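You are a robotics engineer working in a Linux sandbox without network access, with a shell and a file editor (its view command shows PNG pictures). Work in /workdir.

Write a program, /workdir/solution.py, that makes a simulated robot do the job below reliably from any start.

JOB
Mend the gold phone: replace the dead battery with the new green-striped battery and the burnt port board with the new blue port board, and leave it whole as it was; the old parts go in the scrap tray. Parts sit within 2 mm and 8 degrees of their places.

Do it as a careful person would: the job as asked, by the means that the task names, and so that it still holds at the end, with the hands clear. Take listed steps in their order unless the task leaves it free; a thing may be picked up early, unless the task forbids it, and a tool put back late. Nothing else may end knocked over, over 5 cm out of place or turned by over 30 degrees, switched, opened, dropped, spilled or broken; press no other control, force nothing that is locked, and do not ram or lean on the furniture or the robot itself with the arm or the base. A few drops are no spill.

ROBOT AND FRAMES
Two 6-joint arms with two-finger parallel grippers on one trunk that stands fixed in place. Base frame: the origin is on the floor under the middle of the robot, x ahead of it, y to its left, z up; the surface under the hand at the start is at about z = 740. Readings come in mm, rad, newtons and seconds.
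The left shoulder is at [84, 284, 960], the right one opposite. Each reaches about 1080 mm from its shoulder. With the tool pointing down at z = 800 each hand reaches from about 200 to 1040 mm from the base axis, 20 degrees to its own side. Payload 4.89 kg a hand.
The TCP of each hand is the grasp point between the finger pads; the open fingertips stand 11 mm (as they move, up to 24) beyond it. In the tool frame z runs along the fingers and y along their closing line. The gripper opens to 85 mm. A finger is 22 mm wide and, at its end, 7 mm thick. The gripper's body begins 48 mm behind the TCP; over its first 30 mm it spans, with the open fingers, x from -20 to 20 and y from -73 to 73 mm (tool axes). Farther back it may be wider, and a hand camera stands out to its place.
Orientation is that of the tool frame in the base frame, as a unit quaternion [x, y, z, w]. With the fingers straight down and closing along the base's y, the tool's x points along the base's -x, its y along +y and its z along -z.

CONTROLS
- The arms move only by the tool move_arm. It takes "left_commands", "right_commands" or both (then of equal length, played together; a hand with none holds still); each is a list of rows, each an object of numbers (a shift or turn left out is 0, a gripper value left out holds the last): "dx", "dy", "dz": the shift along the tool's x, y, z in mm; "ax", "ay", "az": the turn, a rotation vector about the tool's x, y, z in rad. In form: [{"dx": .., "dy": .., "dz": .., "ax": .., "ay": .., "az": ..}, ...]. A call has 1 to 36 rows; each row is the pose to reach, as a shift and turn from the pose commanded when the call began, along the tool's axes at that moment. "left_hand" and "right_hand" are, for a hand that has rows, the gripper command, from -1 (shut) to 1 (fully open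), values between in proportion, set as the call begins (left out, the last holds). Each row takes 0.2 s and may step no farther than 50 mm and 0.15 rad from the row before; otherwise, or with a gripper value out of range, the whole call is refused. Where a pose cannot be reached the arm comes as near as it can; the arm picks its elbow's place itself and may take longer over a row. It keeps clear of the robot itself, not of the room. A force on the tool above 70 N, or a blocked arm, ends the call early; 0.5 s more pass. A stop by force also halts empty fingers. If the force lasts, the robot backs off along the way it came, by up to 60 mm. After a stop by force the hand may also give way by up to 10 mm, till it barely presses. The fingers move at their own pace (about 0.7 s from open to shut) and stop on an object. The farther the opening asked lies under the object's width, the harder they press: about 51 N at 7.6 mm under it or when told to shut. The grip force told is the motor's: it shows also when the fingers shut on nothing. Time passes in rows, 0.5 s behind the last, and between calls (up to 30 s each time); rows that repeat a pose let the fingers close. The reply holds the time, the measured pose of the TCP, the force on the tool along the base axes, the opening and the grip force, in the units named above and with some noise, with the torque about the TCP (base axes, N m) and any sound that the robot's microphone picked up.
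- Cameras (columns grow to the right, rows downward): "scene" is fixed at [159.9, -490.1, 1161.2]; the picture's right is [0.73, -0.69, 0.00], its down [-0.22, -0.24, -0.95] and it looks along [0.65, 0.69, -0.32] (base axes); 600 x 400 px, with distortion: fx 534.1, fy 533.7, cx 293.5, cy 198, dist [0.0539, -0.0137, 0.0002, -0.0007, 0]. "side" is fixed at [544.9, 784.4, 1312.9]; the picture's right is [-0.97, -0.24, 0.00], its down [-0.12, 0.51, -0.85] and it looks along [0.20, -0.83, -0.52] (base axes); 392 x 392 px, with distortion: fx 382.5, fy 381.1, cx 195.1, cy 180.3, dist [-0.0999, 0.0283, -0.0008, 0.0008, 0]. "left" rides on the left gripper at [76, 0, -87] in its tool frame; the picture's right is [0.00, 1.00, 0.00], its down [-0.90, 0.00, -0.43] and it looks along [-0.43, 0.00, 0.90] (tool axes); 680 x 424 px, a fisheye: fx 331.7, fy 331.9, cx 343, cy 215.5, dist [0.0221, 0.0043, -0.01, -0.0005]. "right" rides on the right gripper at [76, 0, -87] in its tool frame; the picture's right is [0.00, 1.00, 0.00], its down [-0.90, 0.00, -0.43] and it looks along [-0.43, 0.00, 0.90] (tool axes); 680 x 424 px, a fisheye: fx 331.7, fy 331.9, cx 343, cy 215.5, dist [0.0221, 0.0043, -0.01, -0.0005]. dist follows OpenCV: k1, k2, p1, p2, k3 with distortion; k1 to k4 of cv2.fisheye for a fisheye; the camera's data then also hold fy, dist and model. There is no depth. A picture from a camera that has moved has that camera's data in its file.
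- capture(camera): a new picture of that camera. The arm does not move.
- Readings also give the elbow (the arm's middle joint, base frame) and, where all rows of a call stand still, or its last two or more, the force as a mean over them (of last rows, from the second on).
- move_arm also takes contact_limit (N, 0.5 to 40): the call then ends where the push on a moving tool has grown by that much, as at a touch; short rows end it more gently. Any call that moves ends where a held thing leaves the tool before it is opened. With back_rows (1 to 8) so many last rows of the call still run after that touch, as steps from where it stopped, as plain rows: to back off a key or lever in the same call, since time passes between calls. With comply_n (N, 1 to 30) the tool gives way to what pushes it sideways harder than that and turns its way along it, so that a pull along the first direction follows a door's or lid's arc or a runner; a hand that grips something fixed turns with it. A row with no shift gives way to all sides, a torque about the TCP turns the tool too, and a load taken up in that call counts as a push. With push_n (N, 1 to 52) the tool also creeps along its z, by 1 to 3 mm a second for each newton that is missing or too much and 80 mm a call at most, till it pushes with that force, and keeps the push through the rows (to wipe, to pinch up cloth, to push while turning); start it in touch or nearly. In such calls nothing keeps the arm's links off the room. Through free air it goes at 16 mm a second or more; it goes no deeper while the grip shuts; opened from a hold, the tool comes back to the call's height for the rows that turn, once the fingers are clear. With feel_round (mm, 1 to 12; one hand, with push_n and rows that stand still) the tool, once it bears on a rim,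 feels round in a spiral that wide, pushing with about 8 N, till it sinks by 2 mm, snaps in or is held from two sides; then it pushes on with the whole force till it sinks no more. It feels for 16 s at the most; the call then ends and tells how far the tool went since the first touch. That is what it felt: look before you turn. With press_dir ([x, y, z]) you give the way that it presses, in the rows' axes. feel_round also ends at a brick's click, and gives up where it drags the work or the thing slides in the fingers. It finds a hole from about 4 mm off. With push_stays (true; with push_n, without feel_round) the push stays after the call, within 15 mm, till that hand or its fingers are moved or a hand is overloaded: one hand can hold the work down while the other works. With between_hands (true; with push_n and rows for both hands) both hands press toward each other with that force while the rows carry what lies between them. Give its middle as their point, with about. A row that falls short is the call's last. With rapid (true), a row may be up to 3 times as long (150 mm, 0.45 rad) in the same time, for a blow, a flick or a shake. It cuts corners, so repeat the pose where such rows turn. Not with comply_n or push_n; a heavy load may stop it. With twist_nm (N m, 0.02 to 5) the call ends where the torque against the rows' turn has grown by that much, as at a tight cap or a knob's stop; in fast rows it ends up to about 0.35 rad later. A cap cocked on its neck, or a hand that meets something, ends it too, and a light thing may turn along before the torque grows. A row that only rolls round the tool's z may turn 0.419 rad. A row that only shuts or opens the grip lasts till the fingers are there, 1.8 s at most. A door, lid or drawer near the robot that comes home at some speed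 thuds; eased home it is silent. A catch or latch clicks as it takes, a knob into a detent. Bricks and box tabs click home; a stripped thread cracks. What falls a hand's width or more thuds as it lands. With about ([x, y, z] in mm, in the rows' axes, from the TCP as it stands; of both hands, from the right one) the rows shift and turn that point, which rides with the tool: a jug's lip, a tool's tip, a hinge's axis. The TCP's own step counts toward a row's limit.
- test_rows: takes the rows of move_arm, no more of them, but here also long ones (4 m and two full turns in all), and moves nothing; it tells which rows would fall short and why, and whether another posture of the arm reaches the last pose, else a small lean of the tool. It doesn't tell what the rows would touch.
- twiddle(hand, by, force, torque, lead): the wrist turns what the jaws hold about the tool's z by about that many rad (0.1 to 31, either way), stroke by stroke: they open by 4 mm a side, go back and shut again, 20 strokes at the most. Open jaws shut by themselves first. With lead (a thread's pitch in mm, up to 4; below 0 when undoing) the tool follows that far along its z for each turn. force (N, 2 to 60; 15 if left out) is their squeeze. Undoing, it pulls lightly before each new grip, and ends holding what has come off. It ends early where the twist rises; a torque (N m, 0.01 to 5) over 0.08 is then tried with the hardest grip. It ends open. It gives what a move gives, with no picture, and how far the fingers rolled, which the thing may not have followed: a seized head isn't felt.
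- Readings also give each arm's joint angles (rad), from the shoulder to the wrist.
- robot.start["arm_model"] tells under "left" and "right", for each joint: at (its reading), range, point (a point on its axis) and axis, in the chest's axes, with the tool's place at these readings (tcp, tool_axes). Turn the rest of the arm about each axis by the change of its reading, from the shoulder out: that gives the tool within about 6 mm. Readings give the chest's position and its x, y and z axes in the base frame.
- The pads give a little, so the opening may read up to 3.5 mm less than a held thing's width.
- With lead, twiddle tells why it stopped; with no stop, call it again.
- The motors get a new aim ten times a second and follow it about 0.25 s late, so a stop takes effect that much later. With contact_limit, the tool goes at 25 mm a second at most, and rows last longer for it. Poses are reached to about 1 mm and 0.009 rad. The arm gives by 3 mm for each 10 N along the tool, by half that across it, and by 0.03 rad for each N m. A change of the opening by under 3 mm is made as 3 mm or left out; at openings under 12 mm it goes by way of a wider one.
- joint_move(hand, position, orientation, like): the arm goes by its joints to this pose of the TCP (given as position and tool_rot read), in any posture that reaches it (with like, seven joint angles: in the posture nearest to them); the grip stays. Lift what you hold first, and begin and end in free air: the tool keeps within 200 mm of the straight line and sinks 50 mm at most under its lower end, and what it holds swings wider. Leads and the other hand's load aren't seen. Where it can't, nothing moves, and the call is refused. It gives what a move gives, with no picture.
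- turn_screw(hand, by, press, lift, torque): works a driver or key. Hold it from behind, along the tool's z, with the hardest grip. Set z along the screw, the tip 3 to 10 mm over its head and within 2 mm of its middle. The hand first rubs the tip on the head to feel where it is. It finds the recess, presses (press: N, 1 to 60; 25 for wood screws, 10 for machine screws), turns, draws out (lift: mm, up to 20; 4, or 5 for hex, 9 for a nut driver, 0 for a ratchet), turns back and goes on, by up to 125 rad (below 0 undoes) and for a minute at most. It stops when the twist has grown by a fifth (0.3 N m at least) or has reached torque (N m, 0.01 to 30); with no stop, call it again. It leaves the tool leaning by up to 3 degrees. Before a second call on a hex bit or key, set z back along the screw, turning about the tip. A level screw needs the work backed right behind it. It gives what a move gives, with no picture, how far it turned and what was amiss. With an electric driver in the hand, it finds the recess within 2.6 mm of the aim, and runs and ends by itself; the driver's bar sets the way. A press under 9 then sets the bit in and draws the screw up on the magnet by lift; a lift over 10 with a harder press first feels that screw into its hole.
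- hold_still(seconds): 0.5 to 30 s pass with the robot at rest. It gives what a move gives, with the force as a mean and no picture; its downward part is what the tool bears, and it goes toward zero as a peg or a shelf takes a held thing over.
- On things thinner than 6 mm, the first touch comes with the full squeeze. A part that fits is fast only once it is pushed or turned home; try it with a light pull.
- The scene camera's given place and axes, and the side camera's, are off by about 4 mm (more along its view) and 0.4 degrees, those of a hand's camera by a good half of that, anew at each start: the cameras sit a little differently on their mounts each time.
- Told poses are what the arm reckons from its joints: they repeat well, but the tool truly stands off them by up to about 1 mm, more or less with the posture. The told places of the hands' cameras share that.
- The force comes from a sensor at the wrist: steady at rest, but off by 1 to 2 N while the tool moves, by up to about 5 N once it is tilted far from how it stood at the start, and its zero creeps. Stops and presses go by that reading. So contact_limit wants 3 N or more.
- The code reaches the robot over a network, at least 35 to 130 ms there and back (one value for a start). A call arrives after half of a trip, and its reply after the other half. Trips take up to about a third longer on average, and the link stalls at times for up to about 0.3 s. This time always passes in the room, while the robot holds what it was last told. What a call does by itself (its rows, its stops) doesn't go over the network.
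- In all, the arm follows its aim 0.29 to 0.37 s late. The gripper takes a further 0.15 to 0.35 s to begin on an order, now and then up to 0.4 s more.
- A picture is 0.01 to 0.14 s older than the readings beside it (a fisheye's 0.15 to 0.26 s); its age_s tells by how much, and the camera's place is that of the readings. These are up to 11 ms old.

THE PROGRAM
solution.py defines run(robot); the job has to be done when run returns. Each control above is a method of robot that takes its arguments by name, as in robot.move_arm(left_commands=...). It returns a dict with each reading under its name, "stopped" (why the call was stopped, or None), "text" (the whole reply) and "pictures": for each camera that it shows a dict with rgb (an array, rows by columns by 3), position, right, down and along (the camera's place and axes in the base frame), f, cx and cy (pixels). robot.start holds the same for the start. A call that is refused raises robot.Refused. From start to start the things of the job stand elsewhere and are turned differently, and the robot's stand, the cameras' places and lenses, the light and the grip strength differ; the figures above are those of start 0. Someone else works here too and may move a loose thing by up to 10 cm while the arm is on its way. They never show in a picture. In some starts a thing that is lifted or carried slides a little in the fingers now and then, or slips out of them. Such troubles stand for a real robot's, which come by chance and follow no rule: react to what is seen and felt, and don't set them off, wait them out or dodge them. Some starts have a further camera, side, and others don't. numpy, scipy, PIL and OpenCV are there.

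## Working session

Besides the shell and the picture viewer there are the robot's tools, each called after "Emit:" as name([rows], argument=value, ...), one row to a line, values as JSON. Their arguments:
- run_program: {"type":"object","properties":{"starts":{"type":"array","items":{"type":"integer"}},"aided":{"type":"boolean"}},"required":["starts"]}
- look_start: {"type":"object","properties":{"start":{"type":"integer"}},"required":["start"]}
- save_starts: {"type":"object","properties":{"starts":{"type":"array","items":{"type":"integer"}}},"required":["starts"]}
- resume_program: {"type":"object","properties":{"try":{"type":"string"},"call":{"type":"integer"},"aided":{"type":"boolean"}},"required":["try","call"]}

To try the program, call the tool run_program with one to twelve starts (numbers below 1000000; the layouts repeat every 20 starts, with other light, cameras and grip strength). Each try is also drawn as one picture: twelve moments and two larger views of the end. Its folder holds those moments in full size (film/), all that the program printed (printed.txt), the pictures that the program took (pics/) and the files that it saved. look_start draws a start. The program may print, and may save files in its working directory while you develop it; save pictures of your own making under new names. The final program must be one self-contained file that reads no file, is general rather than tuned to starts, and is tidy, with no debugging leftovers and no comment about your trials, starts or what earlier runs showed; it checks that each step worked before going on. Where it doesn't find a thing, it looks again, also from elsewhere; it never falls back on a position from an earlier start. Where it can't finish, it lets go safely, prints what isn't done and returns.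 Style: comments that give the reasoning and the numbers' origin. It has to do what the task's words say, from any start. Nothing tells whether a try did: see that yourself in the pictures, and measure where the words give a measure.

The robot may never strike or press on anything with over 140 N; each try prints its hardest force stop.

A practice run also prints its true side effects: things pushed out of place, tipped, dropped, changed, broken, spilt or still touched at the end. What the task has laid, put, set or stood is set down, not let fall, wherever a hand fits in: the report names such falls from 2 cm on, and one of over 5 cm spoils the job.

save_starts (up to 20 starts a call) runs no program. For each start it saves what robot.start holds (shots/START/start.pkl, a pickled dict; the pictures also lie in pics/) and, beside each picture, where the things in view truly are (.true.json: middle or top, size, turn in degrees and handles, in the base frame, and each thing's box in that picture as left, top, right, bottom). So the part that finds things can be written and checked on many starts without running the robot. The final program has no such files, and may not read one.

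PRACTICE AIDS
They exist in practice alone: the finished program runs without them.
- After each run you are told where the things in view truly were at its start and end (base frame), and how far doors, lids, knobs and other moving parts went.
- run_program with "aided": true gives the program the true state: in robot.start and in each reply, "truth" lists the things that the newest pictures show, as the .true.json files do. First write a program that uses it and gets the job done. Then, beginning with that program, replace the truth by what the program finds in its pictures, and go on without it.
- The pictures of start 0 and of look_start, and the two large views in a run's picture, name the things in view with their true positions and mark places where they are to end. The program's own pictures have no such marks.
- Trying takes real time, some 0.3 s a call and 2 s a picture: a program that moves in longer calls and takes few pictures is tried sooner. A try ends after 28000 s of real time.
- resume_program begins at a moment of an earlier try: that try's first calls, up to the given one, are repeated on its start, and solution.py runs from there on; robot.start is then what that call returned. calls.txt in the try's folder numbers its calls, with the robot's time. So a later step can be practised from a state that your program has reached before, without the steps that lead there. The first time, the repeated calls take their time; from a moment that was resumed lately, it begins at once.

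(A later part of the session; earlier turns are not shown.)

```bash
cd /workdir && cat src/b_vision.py src/c_parts.py
```

```text
# ---------------------------------------------------------------- seeing

def told_pose(picture):
    axes = np.column_stack([picture[key] for key in ('right', 'down', 'along')])
    return pose_of(Rotation.from_matrix(axes).as_matrix(), picture['position'])


class View:
    """A hand camera's picture with the fingers blanked out (NaN).

    `eye` is the camera's told pose in the tool frame, `mount` its true pose in its told frame.
    """

    def __init__(self, picture, eye, mount, opening):
        self.picture = picture
        self.told = told_pose(picture)
        self.camera = self.told @ mount
        self.tool = self.told @ inverse(eye)
        self.rgb = np.array(picture['rgb'], np.float32)
        tip = fingertips(opening)
        # A finger as (half width, distance from its pad's face, z): pad, knuckle and outer link.
        finger = [(11, 1.5, tip), (11, 7, tip), (11, 1.5, tip - 37), (14, 16, tip - 20),
                  (20, 1.5, -48), (20, 36, tip - 42), (20, 50, -60)]
        for side in (-1, 1):
            corners = [(x, side * (opening / 2 + y), z) for half, y, z in finger for x in (-half, half)]
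            outline = cv2.convexHull(np.int32(np.round(self.pixels(apply(self.tool, corners)).clip(-2e3, 2e3))))
            cv2.fillConvexPoly(self.rgb, outline, (np.nan,) * 3)

    def pixels(self, points, camera=None):
        """Where points of the base frame show, by OpenCV's fisheye model."""
        lens = self.picture
        x, y, z = np.moveaxis(apply(inverse(self.camera if camera is None else camera), points), -1, 0)
        off_axis = np.hypot(x, y) + 1e-9
        angle = np.arctan2(off_axis, z)
        scale = angle * np.polyval([*lens['dist'][::-1], 1.0], angle ** 2) / off_axis
        scale[angle > 1.1] = 1e3    # beyond the lens's round field: send it off the picture
        return np.stack([lens['cx'] + lens['f'] * scale * x, lens['cy'] + lens['fy'] * scale * y], -1)

    def colours(self, grid):
        """The colours at a 2-D grid of points; NaN where they are out of view."""
        where = np.clip(self.pixels(grid), -1e4, 1e4).astype(np.float32)
        return cv2.remap(self.rgb, where[..., 0], where[..., 1], cv2.INTER_CUBIC, borderValue=(np.nan,) * 3)

    def plan(self, frame, half_x, half_y, cell):
        """The plane z = 0 of the frame as a map: rows run along its x, columns along its y."""
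        return self.colours(apply(frame, grid_of(half_x, half_y, cell)))


def grid_of(half_x, half_y, cell):
    x, y = (cell * np.arange(-round(half / cell), round(half / cell) + 1) for half in (half_x, half_y))
    return np.stack([*np.meshgrid(x, y, indexing='ij'), np.zeros((len(x), len(y)))], -1)


Patch = namedtuple('Patch', 'x0 x1 y0 y1 colour z corner', defaults=(0.0, 0.0))


def border_of(patch):
    """Points on a patch's border, each with its outward normal."""
    x0, x1, y0, y1, _, z, corner = patch
    centres = np.array([(x1 - corner, y0 + corner, z), (x1 - corner, y1 - corner, z),
                        (x0 + corner, y1 - corner, z), (x0 + corner, y0 + corner, z)], float)
    margin = 0.0 if corner else 0.9    # blur rounds a sharp corner over about 2 pixels
    for side, (a, b) in enumerate(zip(centres, np.roll(centres, -1, axis=0))):
        length = np.linalg.norm(b - a)
        places = []
        if length > 2 * margin:
            count = int(np.clip(length / 1.2, 3, 30))
            places += [(a + (b - a) * way / length, 0) for way in np.linspace(margin, length - margin, count)]
        if corner:
            places += [(b, angle) for angle in (15, 45, 75)]
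        for centre, angle in places:
            normal = level(0, 0, 0, 90 * side + angle)[:3, 0]
            yield centre + corner * normal, normal


class Looks:
    """A thing seen from above, as coloured rectangles with rounded corners, later ones on top.

    `solids` have side walls and make the outline; `prints` lie flat on them and have sharp
    borders; `stains` (text, speckles) only tint the template.
    """

    def __init__(self, solids, prints=(), stains=()):
        solids, prints, stains = ([Patch(*patch) for patch in kind] for kind in (solids, prints, stains))
        self.patches = solids + prints + stains
        self.half = np.abs([patch[:4] for patch in solids]).reshape(-1, 2, 2).max(axis=(0, 2))
        self.radius = float(np.hypot(*self.half))
        edges = [(*edge, patch in solids, patch) for patch in solids + prints for edge in border_of(patch)]
        points, normals, solid = (np.array([edge[i] for edge in edges]) for i in range(3))
        inside, outside = self.paint(points - 0.2 * normals), self.paint(points + 0.2 * normals)
        shows = np.isnan(outside[:, 0]) | (np.abs(outside - inside).sum(axis=1) > 40)
        self.points, self.normals, self.solid = points[shows], normals[shows], solid[shows]
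        self.step = (outside - inside)[shows]    # NaN on the outline: any ground may lie there
        self.owner = [self.patches.index(e[3]) for e, k in zip(edges, shows) if k]  # DEV

    def paint(self, points, ground=np.nan):
        colours = np.empty(points.shape, np.float32)
        colours[...] = ground
        x, y = points[..., 0], points[..., 1]
        for x0, x1, y0, y1, colour, _, corner in self.patches:
            beyond = np.hypot(x - np.clip(x, x0 + corner, x1 - corner), y - np.clip(y, y0 + corner, y1 - corner))
            colours[beyond <= corner] = colour
        return colours


def find_edges(view, looks, pose, reach):
    """Seek each edge of the model along its normal: (indices, offsets in mm, weights, how many were sought)."""
    points, normals = apply(pose, looks.points), looks.normals @ pose[:3, :3].T
    sight = view.camera[:3, 3] - points
    # A wall that faces the camera shows as a second edge; up to a slope of 0.08 it is too thin to matter.
    use = np.flatnonzero(~looks.solid | ((sight * normals).sum(axis=1) < 0.08 * sight[:, 2]))
    points, normals = points[use], normals[use]
    tick = 0.1
    offsets = tick * np.arange(-round(reach / tick) - 10, round(reach / tick) + 11)
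    lines = points[:, None] + offsets[None, :, None] * normals[:, None]
    along = np.cross(normals, pose[:3, 2])[:, None]
    profile = np.mean([view.colours(lines + side * along) for side in (-0.4, 0.0, 0.4)], axis=0)
    seen = np.isfinite(profile).all(axis=(1, 2))
    if not seen.any():
        return use[seen], np.zeros(0), np.zeros(0), len(use)
    sought, use, profile = max(seen.sum(), len(use) / 2), use[seen], profile[seen]
    # The slope is smoothed over 0.3 mm, about one pixel at the working distance.
    slope = np.gradient(cv2.GaussianBlur(profile, (19, 1), 0.3 / tick), tick, axis=1)[:, 10:-10]
    step = looks.step[use]
    known = ~np.isnan(step[:, 0])
    strength = np.linalg.norm(slope, axis=2)
    way = step[known] / np.linalg.norm(step[known], axis=1, keepdims=True)
    strength[known] = np.einsum('ijk,ik->ij', slope[known], way)
    offsets = offsets[10:-10]
    peaks = np.zeros_like(strength)
    middle = strength[:, 1:-1]
    peaks[:, 1:-1] = middle * ((middle > strength[:, :-2]) & (middle >= strength[:, 2:]))
    best = np.argmax(peaks * np.exp(-0.5 * (offsets / reach) ** 2), axis=1)
    rows = np.arange(len(use))
    height = peaks[rows, best]
    # Grain alone makes slopes of about 10 grey levels a mm.
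    found = height > 14
    rows, best, height = rows[found], best[found], height[found]
    left, right = strength[rows, best - 1], strength[rows, best + 1]
    fine = 0.5 * tick * (left - right) / (left + right - 2 * height)
    return use[found], offsets[best] + fine, np.minimum(height / 60, 1.0), sought


def fit(view, looks, pose, reaches=(1.6, 1.0, 0.7), any_height=False):
    """Slide and turn the model in its plane onto the edges: (pose, share of the edges that agree).

    With any_height it may also rise or sink, as far as its size in the picture asks for that.
    """
    for reach in reaches:
        index, offset, weight, sought = find_edges(view, looks, pose, reach)
        point, normal = looks.points[index], looks.normals[index]
        sight = point - apply(inverse(pose), view.camera[:3, 3])
        lever = np.column_stack([normal[:, :2], np.cross(point, normal)[:, 2] / looks.radius,
                                 any_height * (sight * normal).sum(axis=1) / -sight[:, 2]])
        # The small diagonal keeps a direction that no edge shows where it was.
        damping = np.diag((0.05, 0.05, 0.05, 0.002))
        change = np.zeros(4)
        for _ in range(8):
            miss = offset - lever @ change
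            trust = weight / (1 + (miss / (0.25 * reach)) ** 2) ** 2
            change = np.linalg.solve(lever.T * trust @ lever + damping, lever.T * trust @ offset)
        pose = pose @ level(change[0], change[1], change[3], np.degrees(change[2] / looks.radius))
    return pose, np.sum(np.abs(offset - lever @ change) < 0.4) / max(sought, 1)


def likeness(plan, templates):
    """The best normalised correlation with any of the templates (zero mean, one size) at each place."""
    rows, columns = templates[0].shape[:2]
    mean, square = (box(plan, -1, (columns, rows), anchor=(0, 0))[:1 - rows, :1 - columns]
                    for box in (cv2.boxFilter, cv2.sqrBoxFilter))
    spread = rows * columns * np.maximum(square - mean ** 2, 0.0).sum(axis=2)
    scores = []
    for template in templates:
        energy = np.sum(template ** 2)
        # Light and shade explain a contrast of 0.5 to 1.5 times the model's; beyond that the score falls.
        gain = np.clip(np.sqrt(spread / energy), 0.5, 1.5)
        scores.append(2 * cv2.matchTemplate(plan, template, cv2.TM_CCORR) / (gain * energy + spread / gain))
    return np.max(scores, axis=0)


def seek(view, looks, guess, reach, turn=180.0):
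    """Match the model within reach mm and turn degrees of the guess: the likeliest poses, best first."""
    pixel = (view.camera[2, 3] - guess[2, 3]) / view.picture['f']
    cell = max(pixel, min(looks.radius / 20, reach / 100))
    margin = 2.0 + 2 * cell
    half = reach + looks.radius + margin
    plan = view.plan(guess, half, half, cell)
    seen = np.isfinite(plan).all(axis=2)
    if not seen.any():
        return []
    plan[~seen] = usual = np.median(plan[seen], axis=0)
    plan = cv2.GaussianBlur(plan, (0, 0), 0.7)
    middle = (len(plan) - 1) / 2
    # The thing may lie on the mat, which fills most of any view, or on something grey or dark.
    grid = grid_of(*(looks.half + margin), cell)
    templates = [cv2.GaussianBlur(looks.paint(grid, ground), (0, 0), 0.9) for ground in (usual, GREY, BLACK)]
    templates = [template - template.mean(axis=(0, 1)) for template in templates]
    # From one angle to the next, the thing's ends move by 3 cells.
    steps = int(np.ceil(np.radians(turn) * looks.radius / (3 * cell)))
    hits = []
    for yaw in np.linspace(-turn, turn, 2 * steps + 1):
        turned = cv2.warpAffine(plan, cv2.getRotationMatrix2D((middle, middle), yaw, 1.0), seen.shape,
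                                flags=cv2.INTER_LINEAR | cv2.WARP_INVERSE_MAP)
        score = likeness(turned, templates)
        x, y = (cell * (np.arange(count) - (count - 1) / 2) for count in score.shape)
        score[np.hypot(x[:, None], y) > reach] = -1.0
        for _ in range(3):
            row, column = np.unravel_index(np.argmax(score), score.shape)
            hits.append((score[row, column], guess @ level(0, 0, 0, yaw) @ level(x[row], y[column], 0)))
            cv2.circle(score, (int(column), int(row)), int(looks.radius / cell), -1.0, cv2.FILLED)
    best = []
    for score, pose in sorted(hits, key=lambda hit: -hit[0]):
        if score > 0.15 and len(best) < 12 and not any(alike(pose, other, looks.half.min(), 30) for other in best):
            best.append(pose)
    return best


def resemblance(view, looks, pose):
    """How well what shows at this pose agrees with the model, up to 1: (in colour, in pattern)."""
    cell = max(0.4, looks.radius / 60)
    grid = grid_of(*looks.half, cell)
    plan, model = view.colours(apply(pose, grid)), looks.paint(grid)
    inside = cv2.erode(np.uint8(np.isfinite(model[..., 0])), np.ones((5, 5), np.uint8), borderValue=0) > 0
    use = inside & np.isfinite(plan[..., 0])
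    if use.sum() < 0.4 * inside.sum():
        return 0.0, 0.0
    plan, model = plan[use], cv2.GaussianBlur(np.nan_to_num(model), (0, 0), 0.7)[use]
    # The model is dimmed or brightened as a whole; 15 % of error in a pixel is still a fair match.
    gain = np.clip(np.median(plan.sum(axis=1) / model.sum(axis=1)), 0.45, 1.5)
    error = np.linalg.norm(plan - gain * model, axis=1) / np.linalg.norm(plan + gain * model + 20, axis=1)
    # The pattern is what is left when light that changes evenly across the thing is taken out.
    x, y, _ = grid[use].T
    light = np.column_stack([np.ones_like(x), x, y, x * x, y * y])
    seen, meant = (each - light @ np.linalg.lstsq(light, each, rcond=None)[0] for each in (plan, model))
    pattern = np.sum(seen * meant) / (np.linalg.norm(seen) * np.linalg.norm(meant) + 1e-9)
    return np.mean(np.exp(-(error / 0.15) ** 2)), pattern if len(looks.patches) > 1 else 1.0


def candidates(view, looks, guess, reach, turn=180.0, least_share=0.55):
    """The poses at which edges, colours and pattern all bear the model out, best first."""
    found = []
    for rough in seek(view, looks, guess, reach, turn):
        pose, share = fit(view, looks, rough, (3.0, 1.6, 1.0, 0.7), any_height=True)
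        colour, pattern = resemblance(view, looks, pose)
        if share >= least_share and colour > 0.45 and pattern > 0.3:
            # Of two ways round that look alike, the one nearer the guess is to win.
            found.append((share + colour + pattern - 0.15 * abs(yaw_of(inverse(guess) @ pose)) / 180, pose))
        if share > least_share - .1 and pattern > .2: note('   cand', round(share, 2), round(colour, 2), round(pattern, 2), np.round(pose[:3, 3], 1), round(yaw_of(pose), 1))  # DEV
    return [pose for _, pose in sorted(found, key=lambda each: -each[0])]


def recognise(view, looks, guess, reach, turn=180.0):
    return next(iter(candidates(view, looks, guess, reach, turn)), None)


def edge_pixels(view, looks, pose):
    """The model's edges as found in the picture: (model points, pixels, unit normals there, weights)."""
    pose = fit(view, looks, pose)[0]
    index, offset, weight, _ = find_edges(view, looks, pose, 0.7)
    points, normals = looks.points[index], looks.normals[index]
    found = points + offset[:, None] * normals
    pixels = view.pixels(apply(pose, found))
    along = view.pixels(apply(pose, found + 0.1 * np.cross(normals, (0, 0, 1)))) - pixels
    across = along[:, ::-1] * (-1, 1) / np.linalg.norm(along, axis=1, keepdims=True)
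    return points, pixels, across, weight / (1 + (offset / 0.25) ** 2)


def calibrate(views, looks, poses, height):
    """The camera's mount and the thing's pose that explain all views at once.

    `poses` are the thing's poses as each view has them with the told mount, which is some
    millimetres off. The views differ in place, yaw and pitch, so that this error shows
    differently in each; the thing's height is known by touch.
    """
    start = at_height(poses[0], height)

    def model(x):
        return pose_of(Rotation.from_rotvec(x[3:6]).as_matrix(), x[:3]), start @ level(x[6], x[7], 0.0, x[8])

    def misses(x, edges):
        mount, pose = model(x)
        # The mount's stated scatter is about 3 mm and 0.005 rad. The edges of one view share
        # the error of the arm's pose, so each counts as good to 3 pixels only.
        terms = [x[:3] / 3, x[3:6] / 0.005]
        for view, (points, pixels, across, weight) in zip(views, edges):
            miss = view.pixels(apply(pose, points), view.told @ mount) - pixels
            terms.append(weight * (miss * across).sum(axis=1) / 3)
        return np.concatenate(terms)

    x = np.zeros(9)
    for _ in range(3):
        edges = [edge_pixels(view, looks, pose) for view, pose in zip(views, poses)]
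        x = least_squares(misses, x, x_scale='jac', args=(edges,)).x
        mount, pose = model(x)
        for view in views:
            view.camera = view.told @ mount
        poses = [pose] * len(views)
    note('calibrate', np.round(x * (1, 1, 1, 100, 100, 100, 1, 1, 1), 2), 3 * np.median(np.abs(misses(x, edges))))  # DEV
    return mount, pose


# ---------------------------------------------------------------- the phone's parts

BENCH = 740.0           # told; the touch on the phone corrects it
CRUISE = BENCH + 66     # TCP height at which fingertips and a held part clear jig and tray by 10 mm
FARTHEST = 800.0        # the leaflet stands behind the work, so looks are taken from no farther out

GOLD, BLACK, DARK, GREY = (195, 155, 85), (35, 35, 38), (62, 62, 62), (120, 120, 115)
WHITE, STEEL, ORANGE = (215, 218, 212), (165, 165, 155), (210, 145, 65)
GREEN, BLUE, BROWN, RED = (75, 155, 88), (60, 140, 180), (85, 72, 52), (150, 40, 38)


class Part:
    """A part of this phone model. Its frame is the middle of its top, x toward the camera end.

    seat: its frame in that of the shell. thickness: how high it lies on a flat surface.
    pinch: (x, y, depth under its top) of the fingertips. width, gap: between the jaws, and
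    how much wider they may stand in the phone. turn, lean: the hand's yaw and pitch against it.
    rides: how far over its seat it lies on its clips before it is pressed; 0 if it has none.
    """

    def __init__(self, name, looks, seat=(0, 0, 0), thickness=0.0, pinch=(0, 0, 0), width=0.0, gap=0.0,
                 turn=0.0, lean=0.0, rides=0.0):
        self.name, self.looks, self.seat, self.thickness = name, looks, level(*seat), thickness
        self.depth, self.width, self.opening, self.turn, self.rides = pinch[2], width, width + gap, turn, rides
        axes = hand_axes(turn, lean)
        # A leaning hand pinches with the lower corners of its pads, which are 22 mm wide.
        corner = (11 * np.sign(lean), 0, fingertips(width))
        self.grip = pose_of(axes, np.multiply(pinch, (1, 1, -1)) - axes @ corner)


def battery(name, body, stripe, prints, stains):
    text = [(18, 22, -20, 3, GREY), (10, 14, -20, 3, GREY), (-14.5, -9, -19, 1, GREY)]
    looks = Looks([(-30, 30, -24, 24, body)], [(-29.7, -20, -23.7, 23.7, stripe), *prints],
                  [(30, 33, -15, -7, ORANGE), *text, *stains])
    return Part(name, looks, (-6, 0, -3.8), 4.7, (2, 0, 3.7), 48, 6)


def board(name, looks):
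    # The plate is too thin to pinch, so the board is taken by its socket.
    return Part(name, looks, (-48.8, 0, -3.4), 4.9, (-5.2, -5, 3.7), 8.8, 5.2, turn=-90, lean=-10)


SHELL = Part('gold back shell', Looks([(-63, 63, -29, 29, GOLD, 0, 7)], [(44.5, 59, 9, 24, BLACK, 0, 2)]),
             (0, 0, 0), 8.3, (0, 0, 6.5), 58, 10, rides=1.3)
SPEAKER = Part('loudspeaker', Looks([(-8.5, 8.5, -23, 23, DARK, 0, 2.5)],
                                    [(-5, 5, 3.3, 19.3, STEEL, 0, 3.5), (-3.6, 3.6, 4.7, 17.9, DARK, 0, 2.2)],
                                    [(-1, 1.6, -19, -1, GREY)]),
               (-49, 0, -1.15), 5.5, (0, 0, 4.3), 46, 8, rides=1.3)
GUARD = Part('board guard', Looks([(-13.3, 0.3, -24, 24, DARK), (-13.3, 13.3, -24, 10.5, DARK)],
                                  [(0.7, 9.7, -20.3, -10.8, WHITE), (9, 10.2, -5.8, 7.2, GOLD),
                                   (1.5, 10.2, -5.8, -4.6, GOLD), (1.5, 2.7, -5.8, 5.4, GOLD),
                                   (-3.2, 2.7, 4.2, 5.4, GOLD)],
                                  [(2.2, 8.2, -18.8, -12.3, GREY)]),
             (45, 0, -1.15), 5.5, (0, 0, 4.3), 48, 8, rides=1.3)
RETAINER = Part('steel retainer', Looks([(-4, 4, -22.5, 22.5, STEEL)],
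                                        [(-3, -1, 19.5, 21.5, DARK, 0, 1), (-3, -1, -21.5, -19.5, DARK, 0, 1)]),
                (31.2, 1.4, -2.3), 4.5, (7.5, 0, 3.3), 45, 8, rides=1.3)
RIBBON = Part('ribbon bridge', Looks([(33.5, 40.5, -7, 7, DARK, -0.5), (-40.5, -33.5, -7, 7, DARK, -0.5),
                                      (-36.3, 36.3, -6.1, 6.1, ORANGE)], [],
                                     [(23.5, 26.5, -3, 3, WHITE), (26.5, 29.5, -1.6, 1.6, WHITE)]),
              (-6.3, 12, -3.0), 4.1, (0, -2.5, 3.7), 81, 4, turn=-90, lean=-15, rides=1.3)
MOTOR = Part('buzzer motor', Looks([(-7, 7, -5, 5, WHITE)], [(-2.9, 2.9, -2.9, 2.9, DARK)]),
             (-48.8, -12.8, -3.2), 4.1, (0, -3.5, 3.1), 14, 5, turn=-90)
OLD_BATTERY = battery('dead battery', DARK, GREY, [(-16.6, -8, -20.7, 2.7, WHITE)], [(-2, 6, -12, -4, RED)])
NEW_BATTERY = battery('green-striped battery', WHITE, GREEN, [], [])
OLD_BOARD = board('burnt port board', Looks([(-9.5, 9.5, -23, 23, BROWN, -3.7, 2.5)], [],
                                            [(-9.5, 4, -11, 11, BLACK, -3.7, 5), (-9.5, -1, -4.4, 4.4, BROWN)]))
NEW_BOARD = board('blue port board', Looks([(-9.5, 9.5, -23, 23, BLUE, -3.7, 2.5), (-9.5, -1, -4.2, 4.2, WHITE)]))
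TRAY = Part('scrap tray', Looks([(-54.5, 54.5, -74.5, 74.5, RED, 0, 12)]), thickness=25.0)
```

```bash
cd /workdir && cat src/d_job.py; cat vt.py
```

```text
# ---------------------------------------------------------------- the job

# Where the camera looks down from when it searches: (x, y, the hand's yaw). Each covers about
# 300 mm around it; the yaws differ so that the fingers hide different things.
LOOKOUTS = ((700, 130, 0), (700, 30, 90), (540, 300, 0), (540, -20, 0), (760, 400, 90))
# The views of the phone that calibrate the camera: (back, aside, the hand's yaw and pitch).
SURVEY = ((0, 0, 90, -20), (0, 0, 0, -20), (10, -80, 0, -20), (10, 80, 0, -20), (60, 0, 0, 0),
          (0, 60, -90, 0), (0, 0, -90, -20))
# Where to try next when a part lands on the rim of its seat, which catches it from about 1 mm off.
NUDGES = ((0, 0), (0.9, 0), (-0.9, 0), (0, 0.9), (0, -0.9), (1.2, 1.2), (-1.2, 1.2), (-1.2, -1.2), (1.2, -1.2))


class Repair:
    """The left arm does the work; only it reaches the phone, the spares and the tray alike."""

    def __init__(self, robot):
        self.robot = robot
        self.arm = Arm(robot, 'left')
        self.eye = inverse(self.arm.pose) @ told_pose(robot.capture(camera='left')['pictures']['left'])
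        self.mount = np.eye(4)
        self.bench = BENCH
        self.phone = None       # the frame of the closed shell
        self.places = {}        # where each thing was last seen, or let go
        self.seats = {}         # each part's pose in the whole phone
        self.part = None        # what the hand holds
        self.held = None        # its pose in the tool frame

    # ------------------------------------------------------------ moving

    def move(self, *goals, **how):
        """Move; True if a touch ended it. Any other stop is a mishap."""
        stop = self.arm.move(*goals, **how)
        if self.part and (self.arm.opening < self.part.width - 4 or 'left the tool' in (stop or '')):
            part, self.part = self.part, None
            self.places[part] = self.arm.pose @ self.held
            raise Mishap(f'the {part.name} slipped out of the fingers')
        if stop and stop != TOUCH:
            raise Mishap(f'the arm was stopped: {stop}')
        return bool(stop)

    def within_reach(self, pose):
        excess, outward = self.arm.overreach(pose)
        return shifted(pose, *(-max(excess, 0.0) * outward))

    def travel(self, goal, opening=None):
        """Up, across and down. Loads go no higher than they must, in case they slip."""
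        here = self.arm.aim
        up, over = at_height(here, max(here[2, 3], CRUISE)), at_height(goal, max(goal[2, 3], CRUISE))
        # The hand turns by way of yaw 0, since the wrist cannot roll through 180 degrees.
        yaws = yaw_of(up), yaw_of(over)
        leans = [level(0, 0, 0, -yaw) @ pose for yaw, pose in zip(yaws, (up, over))]
        rows = np.ceil(max(np.linalg.norm(over[:3, 3] - up[:3, 3]) / 38, abs(yaws[1] - yaws[0]) / 7))
        across = []
        for share in np.arange(1, rows) / max(rows, 1):
            axes = (level(0, 0, 0, np.interp(share, (0, 1), yaws)) @ between(*leans, share))[:3, :3]
            across.append(self.within_reach(pose_of(axes, between(up, over, share)[:3, 3])))
        # A corner is given twice, or the arm would cut it.
        self.move(up, up, *across, over, over, goal, step=48, rest=2, opening=opening)

    def lift(self, by):
        self.move(shifted(self.arm.aim, dz=by), rest=1)

    def lower(self, goal, beyond):
        """Come down till something touches or the hand is `beyond` mm under the goal: its height over it.

        The first stages each take out most of the error that friction leaves in the arm's pose.
        """
        for above in (7.0, 5.0, 3.5):
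            if self.arm.z > goal[2, 3] + above - 1:
                if self.move(shifted(goal, dz=above), step=4, heed=0.7, contact_limit=5):
                    self.lift(2)
                    break
        self.move(shifted(goal, dz=-beyond), step=0.5, heed=0.0, contact_limit=3)
        note('   lower', np.round(self.arm.pose[:3, 3] - goal[:3, 3], 2), np.round(np.degrees(turn_of(self.arm.pose @ inverse(goal))), 2), self.arm.force)  # DEV
        return self.arm.z - goal[2, 3]

    def feel(self, part, pose):
        """Touch the middle of the part with shut fingertips, and stay there: its pose at that height."""
        goal = pose @ pose_of(hand_axes(part.turn), (0, 0, fingertips(0)))
        if apart(self.arm.aim, goal) > 3 or self.arm.opening > 3:
            self.travel(at_height(goal, CRUISE), opening=0)
        return shifted(pose, dz=self.lower(goal, pose[2, 3] - self.bench + 4))

    # ------------------------------------------------------------ looking

    def look(self):
        picture = self.robot.capture(camera='left')['pictures']['left']
        log_picture(self)  # DEV
        return View(picture, self.eye, self.mount, self.arm.opening)

    def look_down(self, x, y, height, yaw, pitch=-20.0):
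        """A picture from over (x, y). The camera looks 25 degrees ahead of the fingers, so they lean back."""
        # At a yaw of 90 that lean brings the wrist toward its shoulder, for things far to the right.
        for axes in (hand_axes(np.clip(wrap(yaw), -125, 100), pitch), hand_axes(90, pitch)):
            goal = pose_of(axes, (min(x, FARTHEST), y, BENCH + height) - axes @ self.eye[:3, 3])
            if self.arm.overreach(goal)[0] < 0:
                break
        self.travel(self.within_reach(goal), opening=85)
        return self.look()

    def look_closely(self, part, guess):
        """The part's pose if it is at the guess or within the 10 cm that it may have been moved."""
        looks = part.looks
        for _ in range(3):
            view = self.look_down(*guess[:2, 3], 340 if part is TRAY else 165, yaw_of(guess) + part.turn)
            pose = recognise(view, looks, guess, 10, 20)
            if pose is not None:
                return pose
            # It may lie on the mat, on a rest or on the jig; a match bears about 6 mm of error in height.
            for raised in (0, 12, 24):
                pose = recognise(view, looks, at_height(guess, self.bench + part.thickness + raised), 120)
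                if pose is not None:
                    break
            else:
                return None
            guess = pose
        return None

    def find(self, part):
        """The part's pose: sought where it was last, then from the lookouts."""
        note('find', part.name)  # DEV
        last = self.places.get(part)
        pose = None if last is None else self.look_closely(part, last)
        for x, y, yaw in LOOKOUTS:
            if pose is not None:
                break
            view = self.look_down(x, y, 340, yaw)
            middle = level(x, y, self.bench + part.thickness + 10, 0 if last is None else yaw_of(last))
            # From this far a pixel is a millimetre, too coarse to ask much of the edges.
            for guess in candidates(view, part.looks, middle, 280, least_share=0.2)[:3]:
                if pose is None and guess[0, 3] < FARTHEST + 130:
                    pose = self.look_closely(part, guess)
        if pose is None:
            raise Trouble(f'the {part.name} is nowhere to be seen')
        self.places[part] = pose
        return pose

    def survey_phone(self):
        """Find the phone, feel its height and calibrate the hand's camera on it."""
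        rough = self.feel(SHELL, self.find(SHELL))
        views, poses = [], []
        for back, aside, yaw, pitch in SURVEY:
            view = self.look_down(*apply(rough, (-back, aside, 0))[:2], 160, yaw_of(rough) + yaw, pitch)
            for pose in candidates(view, SHELL.looks, rough, 12, 6, least_share=0.35)[:1]:
                views.append(view)
                poses.append(pose)
        if len(views) < len(SURVEY) - 1:
            raise Mishap('the phone could not be measured')
        self.mount, self.phone = calibrate(views, SHELL.looks, poses, rough[2, 3])
        self.bench = rough[2, 3] - 31.3    # jig and phone stand that high
        self.places[SHELL] = self.phone
        note('STATE', self.mount.tolist(), self.phone.tolist(), self.eye.tolist())  # DEV

    def free_spot(self, part):
        """A place for the part on bare mat, between the robot and the jig, with room for the fingers."""
        area = at_height(self.phone @ level(-200, 150, 0), self.bench)
        cell, half = 3.0, (105, 240)
        view = self.look_down(*apply(area, (20, 0, 0))[:2], 300, yaw_of(area))
        plan = np.nan_to_num(view.plan(area, *half, cell))
        # The mat is told by its hue, which the arm's shadow leaves alone; scratches are filtered out.
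        hue = cv2.medianBlur(plan / (plan.sum(axis=2, keepdims=True) + 1), 3)
        bare = np.uint8(np.abs(hue - np.median(hue, axis=(0, 1))).sum(axis=2) < 0.08)
        footprint = np.ones(2 * np.int32((part.looks.half + 15) / cell) + 1, np.uint8)
        room = cell * cv2.distanceTransform(cv2.erode(bare, footprint, borderValue=0), cv2.DIST_L2, 5)
        if not room.any():
            raise Trouble(f'there is no room on the mat for the {part.name}')
        spots = apply(area, grid_of(*half, cell))
        way = np.linalg.norm(spots - self.phone[:3, 3], axis=2)
        best = np.argmax(np.where(room > 0, np.minimum(room, 25) - 0.05 * way, -np.inf))
        return level(*spots.reshape(-1, 3)[best], yaw_of(area))

    # ------------------------------------------------------------ handling

    def take(self, part):
        """Find the part, feel how high it lies, grip it, note how it sits in the hand and lift it."""
        pose = self.find(part)
        seat = self.phone @ part.seat
        built_in = part not in self.seats and apart(pose, seat) < 2.5
        pose = self.feel(part, seat if built_in else pose)
        note('felt', part.name, np.round(pose[:3, 3], 2), 'over table seat', round(pose[2, 3] - seat[2, 3], 2), 'over bench', round(pose[2, 3] - self.bench, 2))  # DEV
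        self.lift(8)
        self.move(shifted(pose @ part.grip, dz=part.depth + 6), rest=4, opening=part.opening)
        seen, share = fit(self.look(), part.looks, pose)
        log_fit('hover', part, pose, seen, share)  # DEV
        if share < 0.35:
            raise Mishap(f'the {part.name} is not where it was a moment ago')
        if built_in:
            self.seats[part] = pose
        else:
            pose = seen
        if part.depth - self.lower(pose @ part.grip, 0.2) < 2.5:
            raise Mishap(f'something keeps the fingers from the {part.name}')
        self.arm.set_opening(0)
        note('   width', self.arm.opening)  # DEV
        if abs(self.arm.opening - part.width) > 2.5:
            self.arm.set_opening(part.opening)
            raise Mishap(f'the fingers missed the {part.name}')
        view = self.look()
        seen, share = fit(view, part.looks, pose)
        log_fit('gripped', part, pose, seen, share)  # DEV
        self.part, self.held = part, inverse(view.tool) @ (pose if built_in else seen)
        note('   held', np.round((self.held @ part.grip)[:3, 3], 2), np.round(np.degrees(turn_of(self.held @ part.grip)), 2))  # DEV
        # Clips let go at up to 40 N, by when the arm has given 14 mm and more.
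        self.arm.sounds.clear()
        self.move(shifted(self.arm.aim, dz=22 if part.rides and built_in else 12), step=2, heed=0.0)
        note('   pulled', self.arm.sounds, self.arm.force, np.round(self.arm.pose[:3, 3] - view.tool[:3, 3], 1))  # DEV

    def release(self):
        part, self.part = self.part, None
        self.places[part] = self.arm.pose @ self.held
        self.arm.set_opening(part.opening)
        self.lift(12)

    def set_down(self, spot, give_way=False):
        """Put the held part on the surface at the spot, by touch."""
        pose = shifted(spot, dz=self.part.thickness)
        goal = pose @ inverse(self.held)
        excess, outward = self.arm.overreach(goal)
        if excess > 0:
            # The hand leans out to get there; the part then touches with one edge first.
            lean = Rotation.from_rotvec(min(excess / 220, 0.6) * np.array([outward[1], -outward[0], 0]))
            goal = pose_of(lean.as_matrix() @ pose[:3, :3], pose[:3, 3]) @ inverse(self.held)
        self.travel(at_height(goal, CRUISE + max(excess, 0) / 8))
        height = self.lower(goal, 10)
        if give_way and height > 10 + max(excess, 0) / 8:
            raise Mishap(f'something is in the way under the {self.part.name}')
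        self.release()

    def scrap(self, tray, along):
        """Lay the held part in the tray, `along` mm from its middle, and see that it lies there."""
        part = self.part
        if abs(yaw_of(tray)) > 90:
            tray = tray @ level(0, 0, 0, 180)
        # The tray's floor is 21 mm under its rim. The jaws open along the tray's length.
        self.set_down(at_height(tray, self.bench + 4) @ level(-5, along, 0, -part.turn), give_way=True)
        if not self.in_tray(part):
            raise Mishap(f'the {part.name} is not in the tray')

    def in_tray(self, part):
        inside = inverse(self.find(TRAY)) @ self.find(part)
        return bool(np.all(np.abs(inside[:2, 3]) < TRAY.looks.half - 10))

    def insert(self, seat):
        """Lower the held part into its seat, let go, and press it home if it has clips."""
        part = self.part
        self.travel(shifted(seat @ inverse(self.held), dz=10))
        view = self.look()
        expected = view.tool @ self.held
        seen, share = fit(view, part.looks, expected)
        log_fit('carried', part, expected, seen, share)  # DEV
        if share < 0.35 or apart(seen, expected) > 0.9 or abs(wrap(yaw_of(seen) - yaw_of(expected))) > 2.5:
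            raise Mishap(f'the {part.name} has slid in the fingers')
        self.arm.sounds.clear()
        for x, y in NUDGES:
            if self.lower(seat @ level(x, y, 0) @ inverse(self.held), 2) < part.rides + 0.55:
                break
            self.lift(4)
        else:
            raise Mishap(f'the {part.name} does not drop into its seat')
        if part.rides:
            # Enough for the light clips, and well under the 27 N at which a part slides up in the jaws.
            self.move(shifted(self.arm.aim, dz=-10), step=0.5, heed=0.0, contact_limit=10)
            note('   pressed held', np.round((self.arm.pose @ self.held)[:3, 3] - seat[:3, 3], 2), self.arm.force, self.arm.sounds)  # DEV
        self.release()
        pose = self.find(part)
        log_fit('placed', part, seat, pose, 1)  # DEV
        if apart(pose, seat) > 1.5 or abs(wrap(yaw_of(pose) - yaw_of(seat))) > 4:
            raise Mishap(f'the {part.name} lies askew')
        self.press_home(part, seat)

    def press_home(self, part, seat):
        """Press harder and harder till the clips snap; the part must then lie as low as it did before."""
        height = self.feel(part, seat)[2, 3] - seat[2, 3]
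        note('   proud', part.name, round(height, 2), self.arm.sounds)  # DEV
        if part.rides and not self.arm.heard('snap'):
            touch, slack = self.arm.aim, self.arm.force[2]
            # The arm is a spring of about 2 N a mm, and push fits take up to 45 N.
            for depth in range(6, 34, 3):
                self.move(shifted(touch, dz=-depth), step=1.5, heed=0.0)
                note('   press', np.round(self.arm.z - fingertips(0) - seat[2, 3], 2), self.arm.force, self.arm.sounds)  # DEV
                if self.arm.heard('snap') or self.arm.force[2] - slack > 52:
                    break
            self.move(shifted(touch, dz=5), step=6)
            height = self.feel(part, seat)[2, 3] - seat[2, 3]
            note('   proud', part.name, round(height, 2), self.arm.sounds)  # DEV
        self.lift(12)
        if height > 0.6:
            raise Mishap(f'the {part.name} stands {height:.1f} mm proud')

    def bring(self, part, put):
        """Take the part and put it somewhere; after a mishap, lay it on the mat and begin anew."""
        note('=====', part.name)  # DEV
        for _ in range(6):
            spot = self.free_spot(part)
            try:
                return put(spot)
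            except Mishap as mishap:
                print(f'{mishap}; trying again')
                self.recover(spot)
        raise Trouble(f'the {part.name} could not be put in its place')

    def recover(self, spot):
        try:
            self.lift(10)
            if self.part:
                self.set_down(spot)
        except Mishap as mishap:
            print(mishap)

    # ------------------------------------------------------------ the steps

    def take_off(self, part):
        def put(spot):
            self.take(part)
            self.set_down(spot)
        self.places[part] = self.phone @ part.seat
        self.bring(part, put)

    def throw_out(self, part, along):
        def put(_):
            tray = self.find(TRAY)
            self.take(part)
            self.scrap(tray, along)
        self.places.setdefault(part, self.phone @ part.seat)
        self.bring(part, put)

    def put_in(self, part, seat):
        def put(_):
            self.take(part)
            self.insert(seat)
        self.seats[part] = seat
        self.bring(part, put)


def run(robot):
    Arm(robot, 'right').move(pose_of(hand_axes(0), (500, -500, 1050)))
    job = Repair(robot)
    job.survey_phone()
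    for thing in (NEW_BATTERY, NEW_BOARD, TRAY):
        job.find(thing)
    for part in (SHELL, SPEAKER, GUARD, RETAINER, RIBBON):
        job.take_off(part)
    job.throw_out(OLD_BATTERY, -14)
    job.take_off(MOTOR)
    job.throw_out(OLD_BOARD, 46)
    job.put_in(NEW_BOARD, job.seats[OLD_BOARD])
    job.put_in(MOTOR, job.seats[MOTOR])
    job.put_in(NEW_BATTERY, job.seats[OLD_BATTERY])
    for part in (RIBBON, RETAINER, GUARD, SPEAKER, SHELL):
        job.put_in(part, job.seats[part])
    job.travel(pose_of(hand_axes(0), (560, 300, 1000)), opening=85)
import sys;sys.path.insert(0,'/workdir')
import json,os,glob,re,ast
for f in ('a_motion','dev','b_vision','c_parts'): exec(open(f'/workdir/src/{f}.py').read())
PARTS={p.name:p for p in list(globals().values()) if isinstance(p,Part)}
def loadpic(png):
    d=json.load(open(png[:-4]+'.json')); d={k:(np.array(v) if isinstance(v,list) else v) for k,v in d.items()}
    d['rgb']=cv2.imread(png)[:,:,::-1].copy(); return d
class Run:
    def __init__(s,name):
        s.name=name;s.lines=open(f'/workdir/runs/{name}/printed.txt').read().splitlines()
        fs=sorted(glob.glob(f'/workdir/runs/{name}/pics/*_left.png'),key=lambda f:int(os.path.basename(f).split('_')[0]))
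        s.files=[f for f in fs if '/000_' not in f]   # index 0 is the eye capture
        s.open={int(l.split()[1]):float(l.split()[2]) for l in s.lines if l.startswith('PIC')}
        st=[l for l in s.lines if l.startswith('STATE')]
        if st: s.mount,s.phone,s.eye=(np.array(a) for a in ast.literal_eval(st[-1][6:].replace(']] [[',']],[[')))
    def view(s,n,mount=None): return View(loadpic(s.files[n]),s.eye,s.mount if mount is None else mount,s.open[n])
    def fits(s):
        n=0
        for l in s.lines:
            if l.startswith('PIC'): n=int(l.split()[1])
            if l.startswith('   FIT'):
                a=[x.strip() for x in l.split('|')];yield n,a[0][4:],PARTS[a[1]],level(*ast.literal_eval(a[3][3:])),a[2]
def show(view,frame,hx,hy,cell,looks=None,pose=None,grid=True,reach=.7,gamma=1):
    im=np.clip(np.nan_to_num(view.plan(frame,hx,hy,cell)),0,255);im=(255*(im/255)**gamma).astype(np.uint8)[::-1,::-1,::-1].copy()
    H,W=im.shape[:2]
    def px(x,y): return (int(round((W-1)/2-y/cell)),int(round((H-1)/2-x/cell)))
    if grid:
        for g in range(-int(hx//5)*5,int(hx)+1,5):
            u,v=px(g,hy);cv2.line(im,(0,v),(6,v),(0,255,255),1);cv2.putText(im,str(g),(8,v+4),0,.35,(0,255,255),1)
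        for g in range(-int(hy//5)*5,int(hy)+1,5):
            u,v=px(hx,g);cv2.line(im,(u,0),(u,6),(0,255,255),1)
            if g%10==0: cv2.putText(im,str(g),(u-8,18),0,.35,(0,255,255),1)
    if looks is not None:
        idx,off,w,n=find_edges(view,looks,pose,reach);o=dict(zip(idx,off))
        P=apply(pose,looks.points);C=view.camera[:3,3]
        P=apply(inverse(frame),P);C=apply(inverse(frame),C);P=C+(P-C)*(C[2]/(C[2]-P[:,2]))[:,None]
        for i,p in enumerate(P):
            cv2.circle(im,px(p[0],p[1]),1,(255,0,255) if i not in o else (0,255,0) if abs(o[i])<.4 else (0,0,255),-1)
    return im
def tile(ims,cols,out='/workdir/tmp/m.png'):
    rows=[]
    for k in range(0,len(ims),cols):
        r=ims[k:k+cols];h=max(i.shape[0] for i in r);rows.append(np.hstack([cv2.copyMakeBorder(i,0,h-i.shape[0],0,2,0) for i in r]))
    w=max(r.shape[1] for r in rows);cv2.imwrite(out,np.vstack([cv2.copyMakeBorder(r,0,2,0,w-r.shape[1],0) for r in rows]))
```

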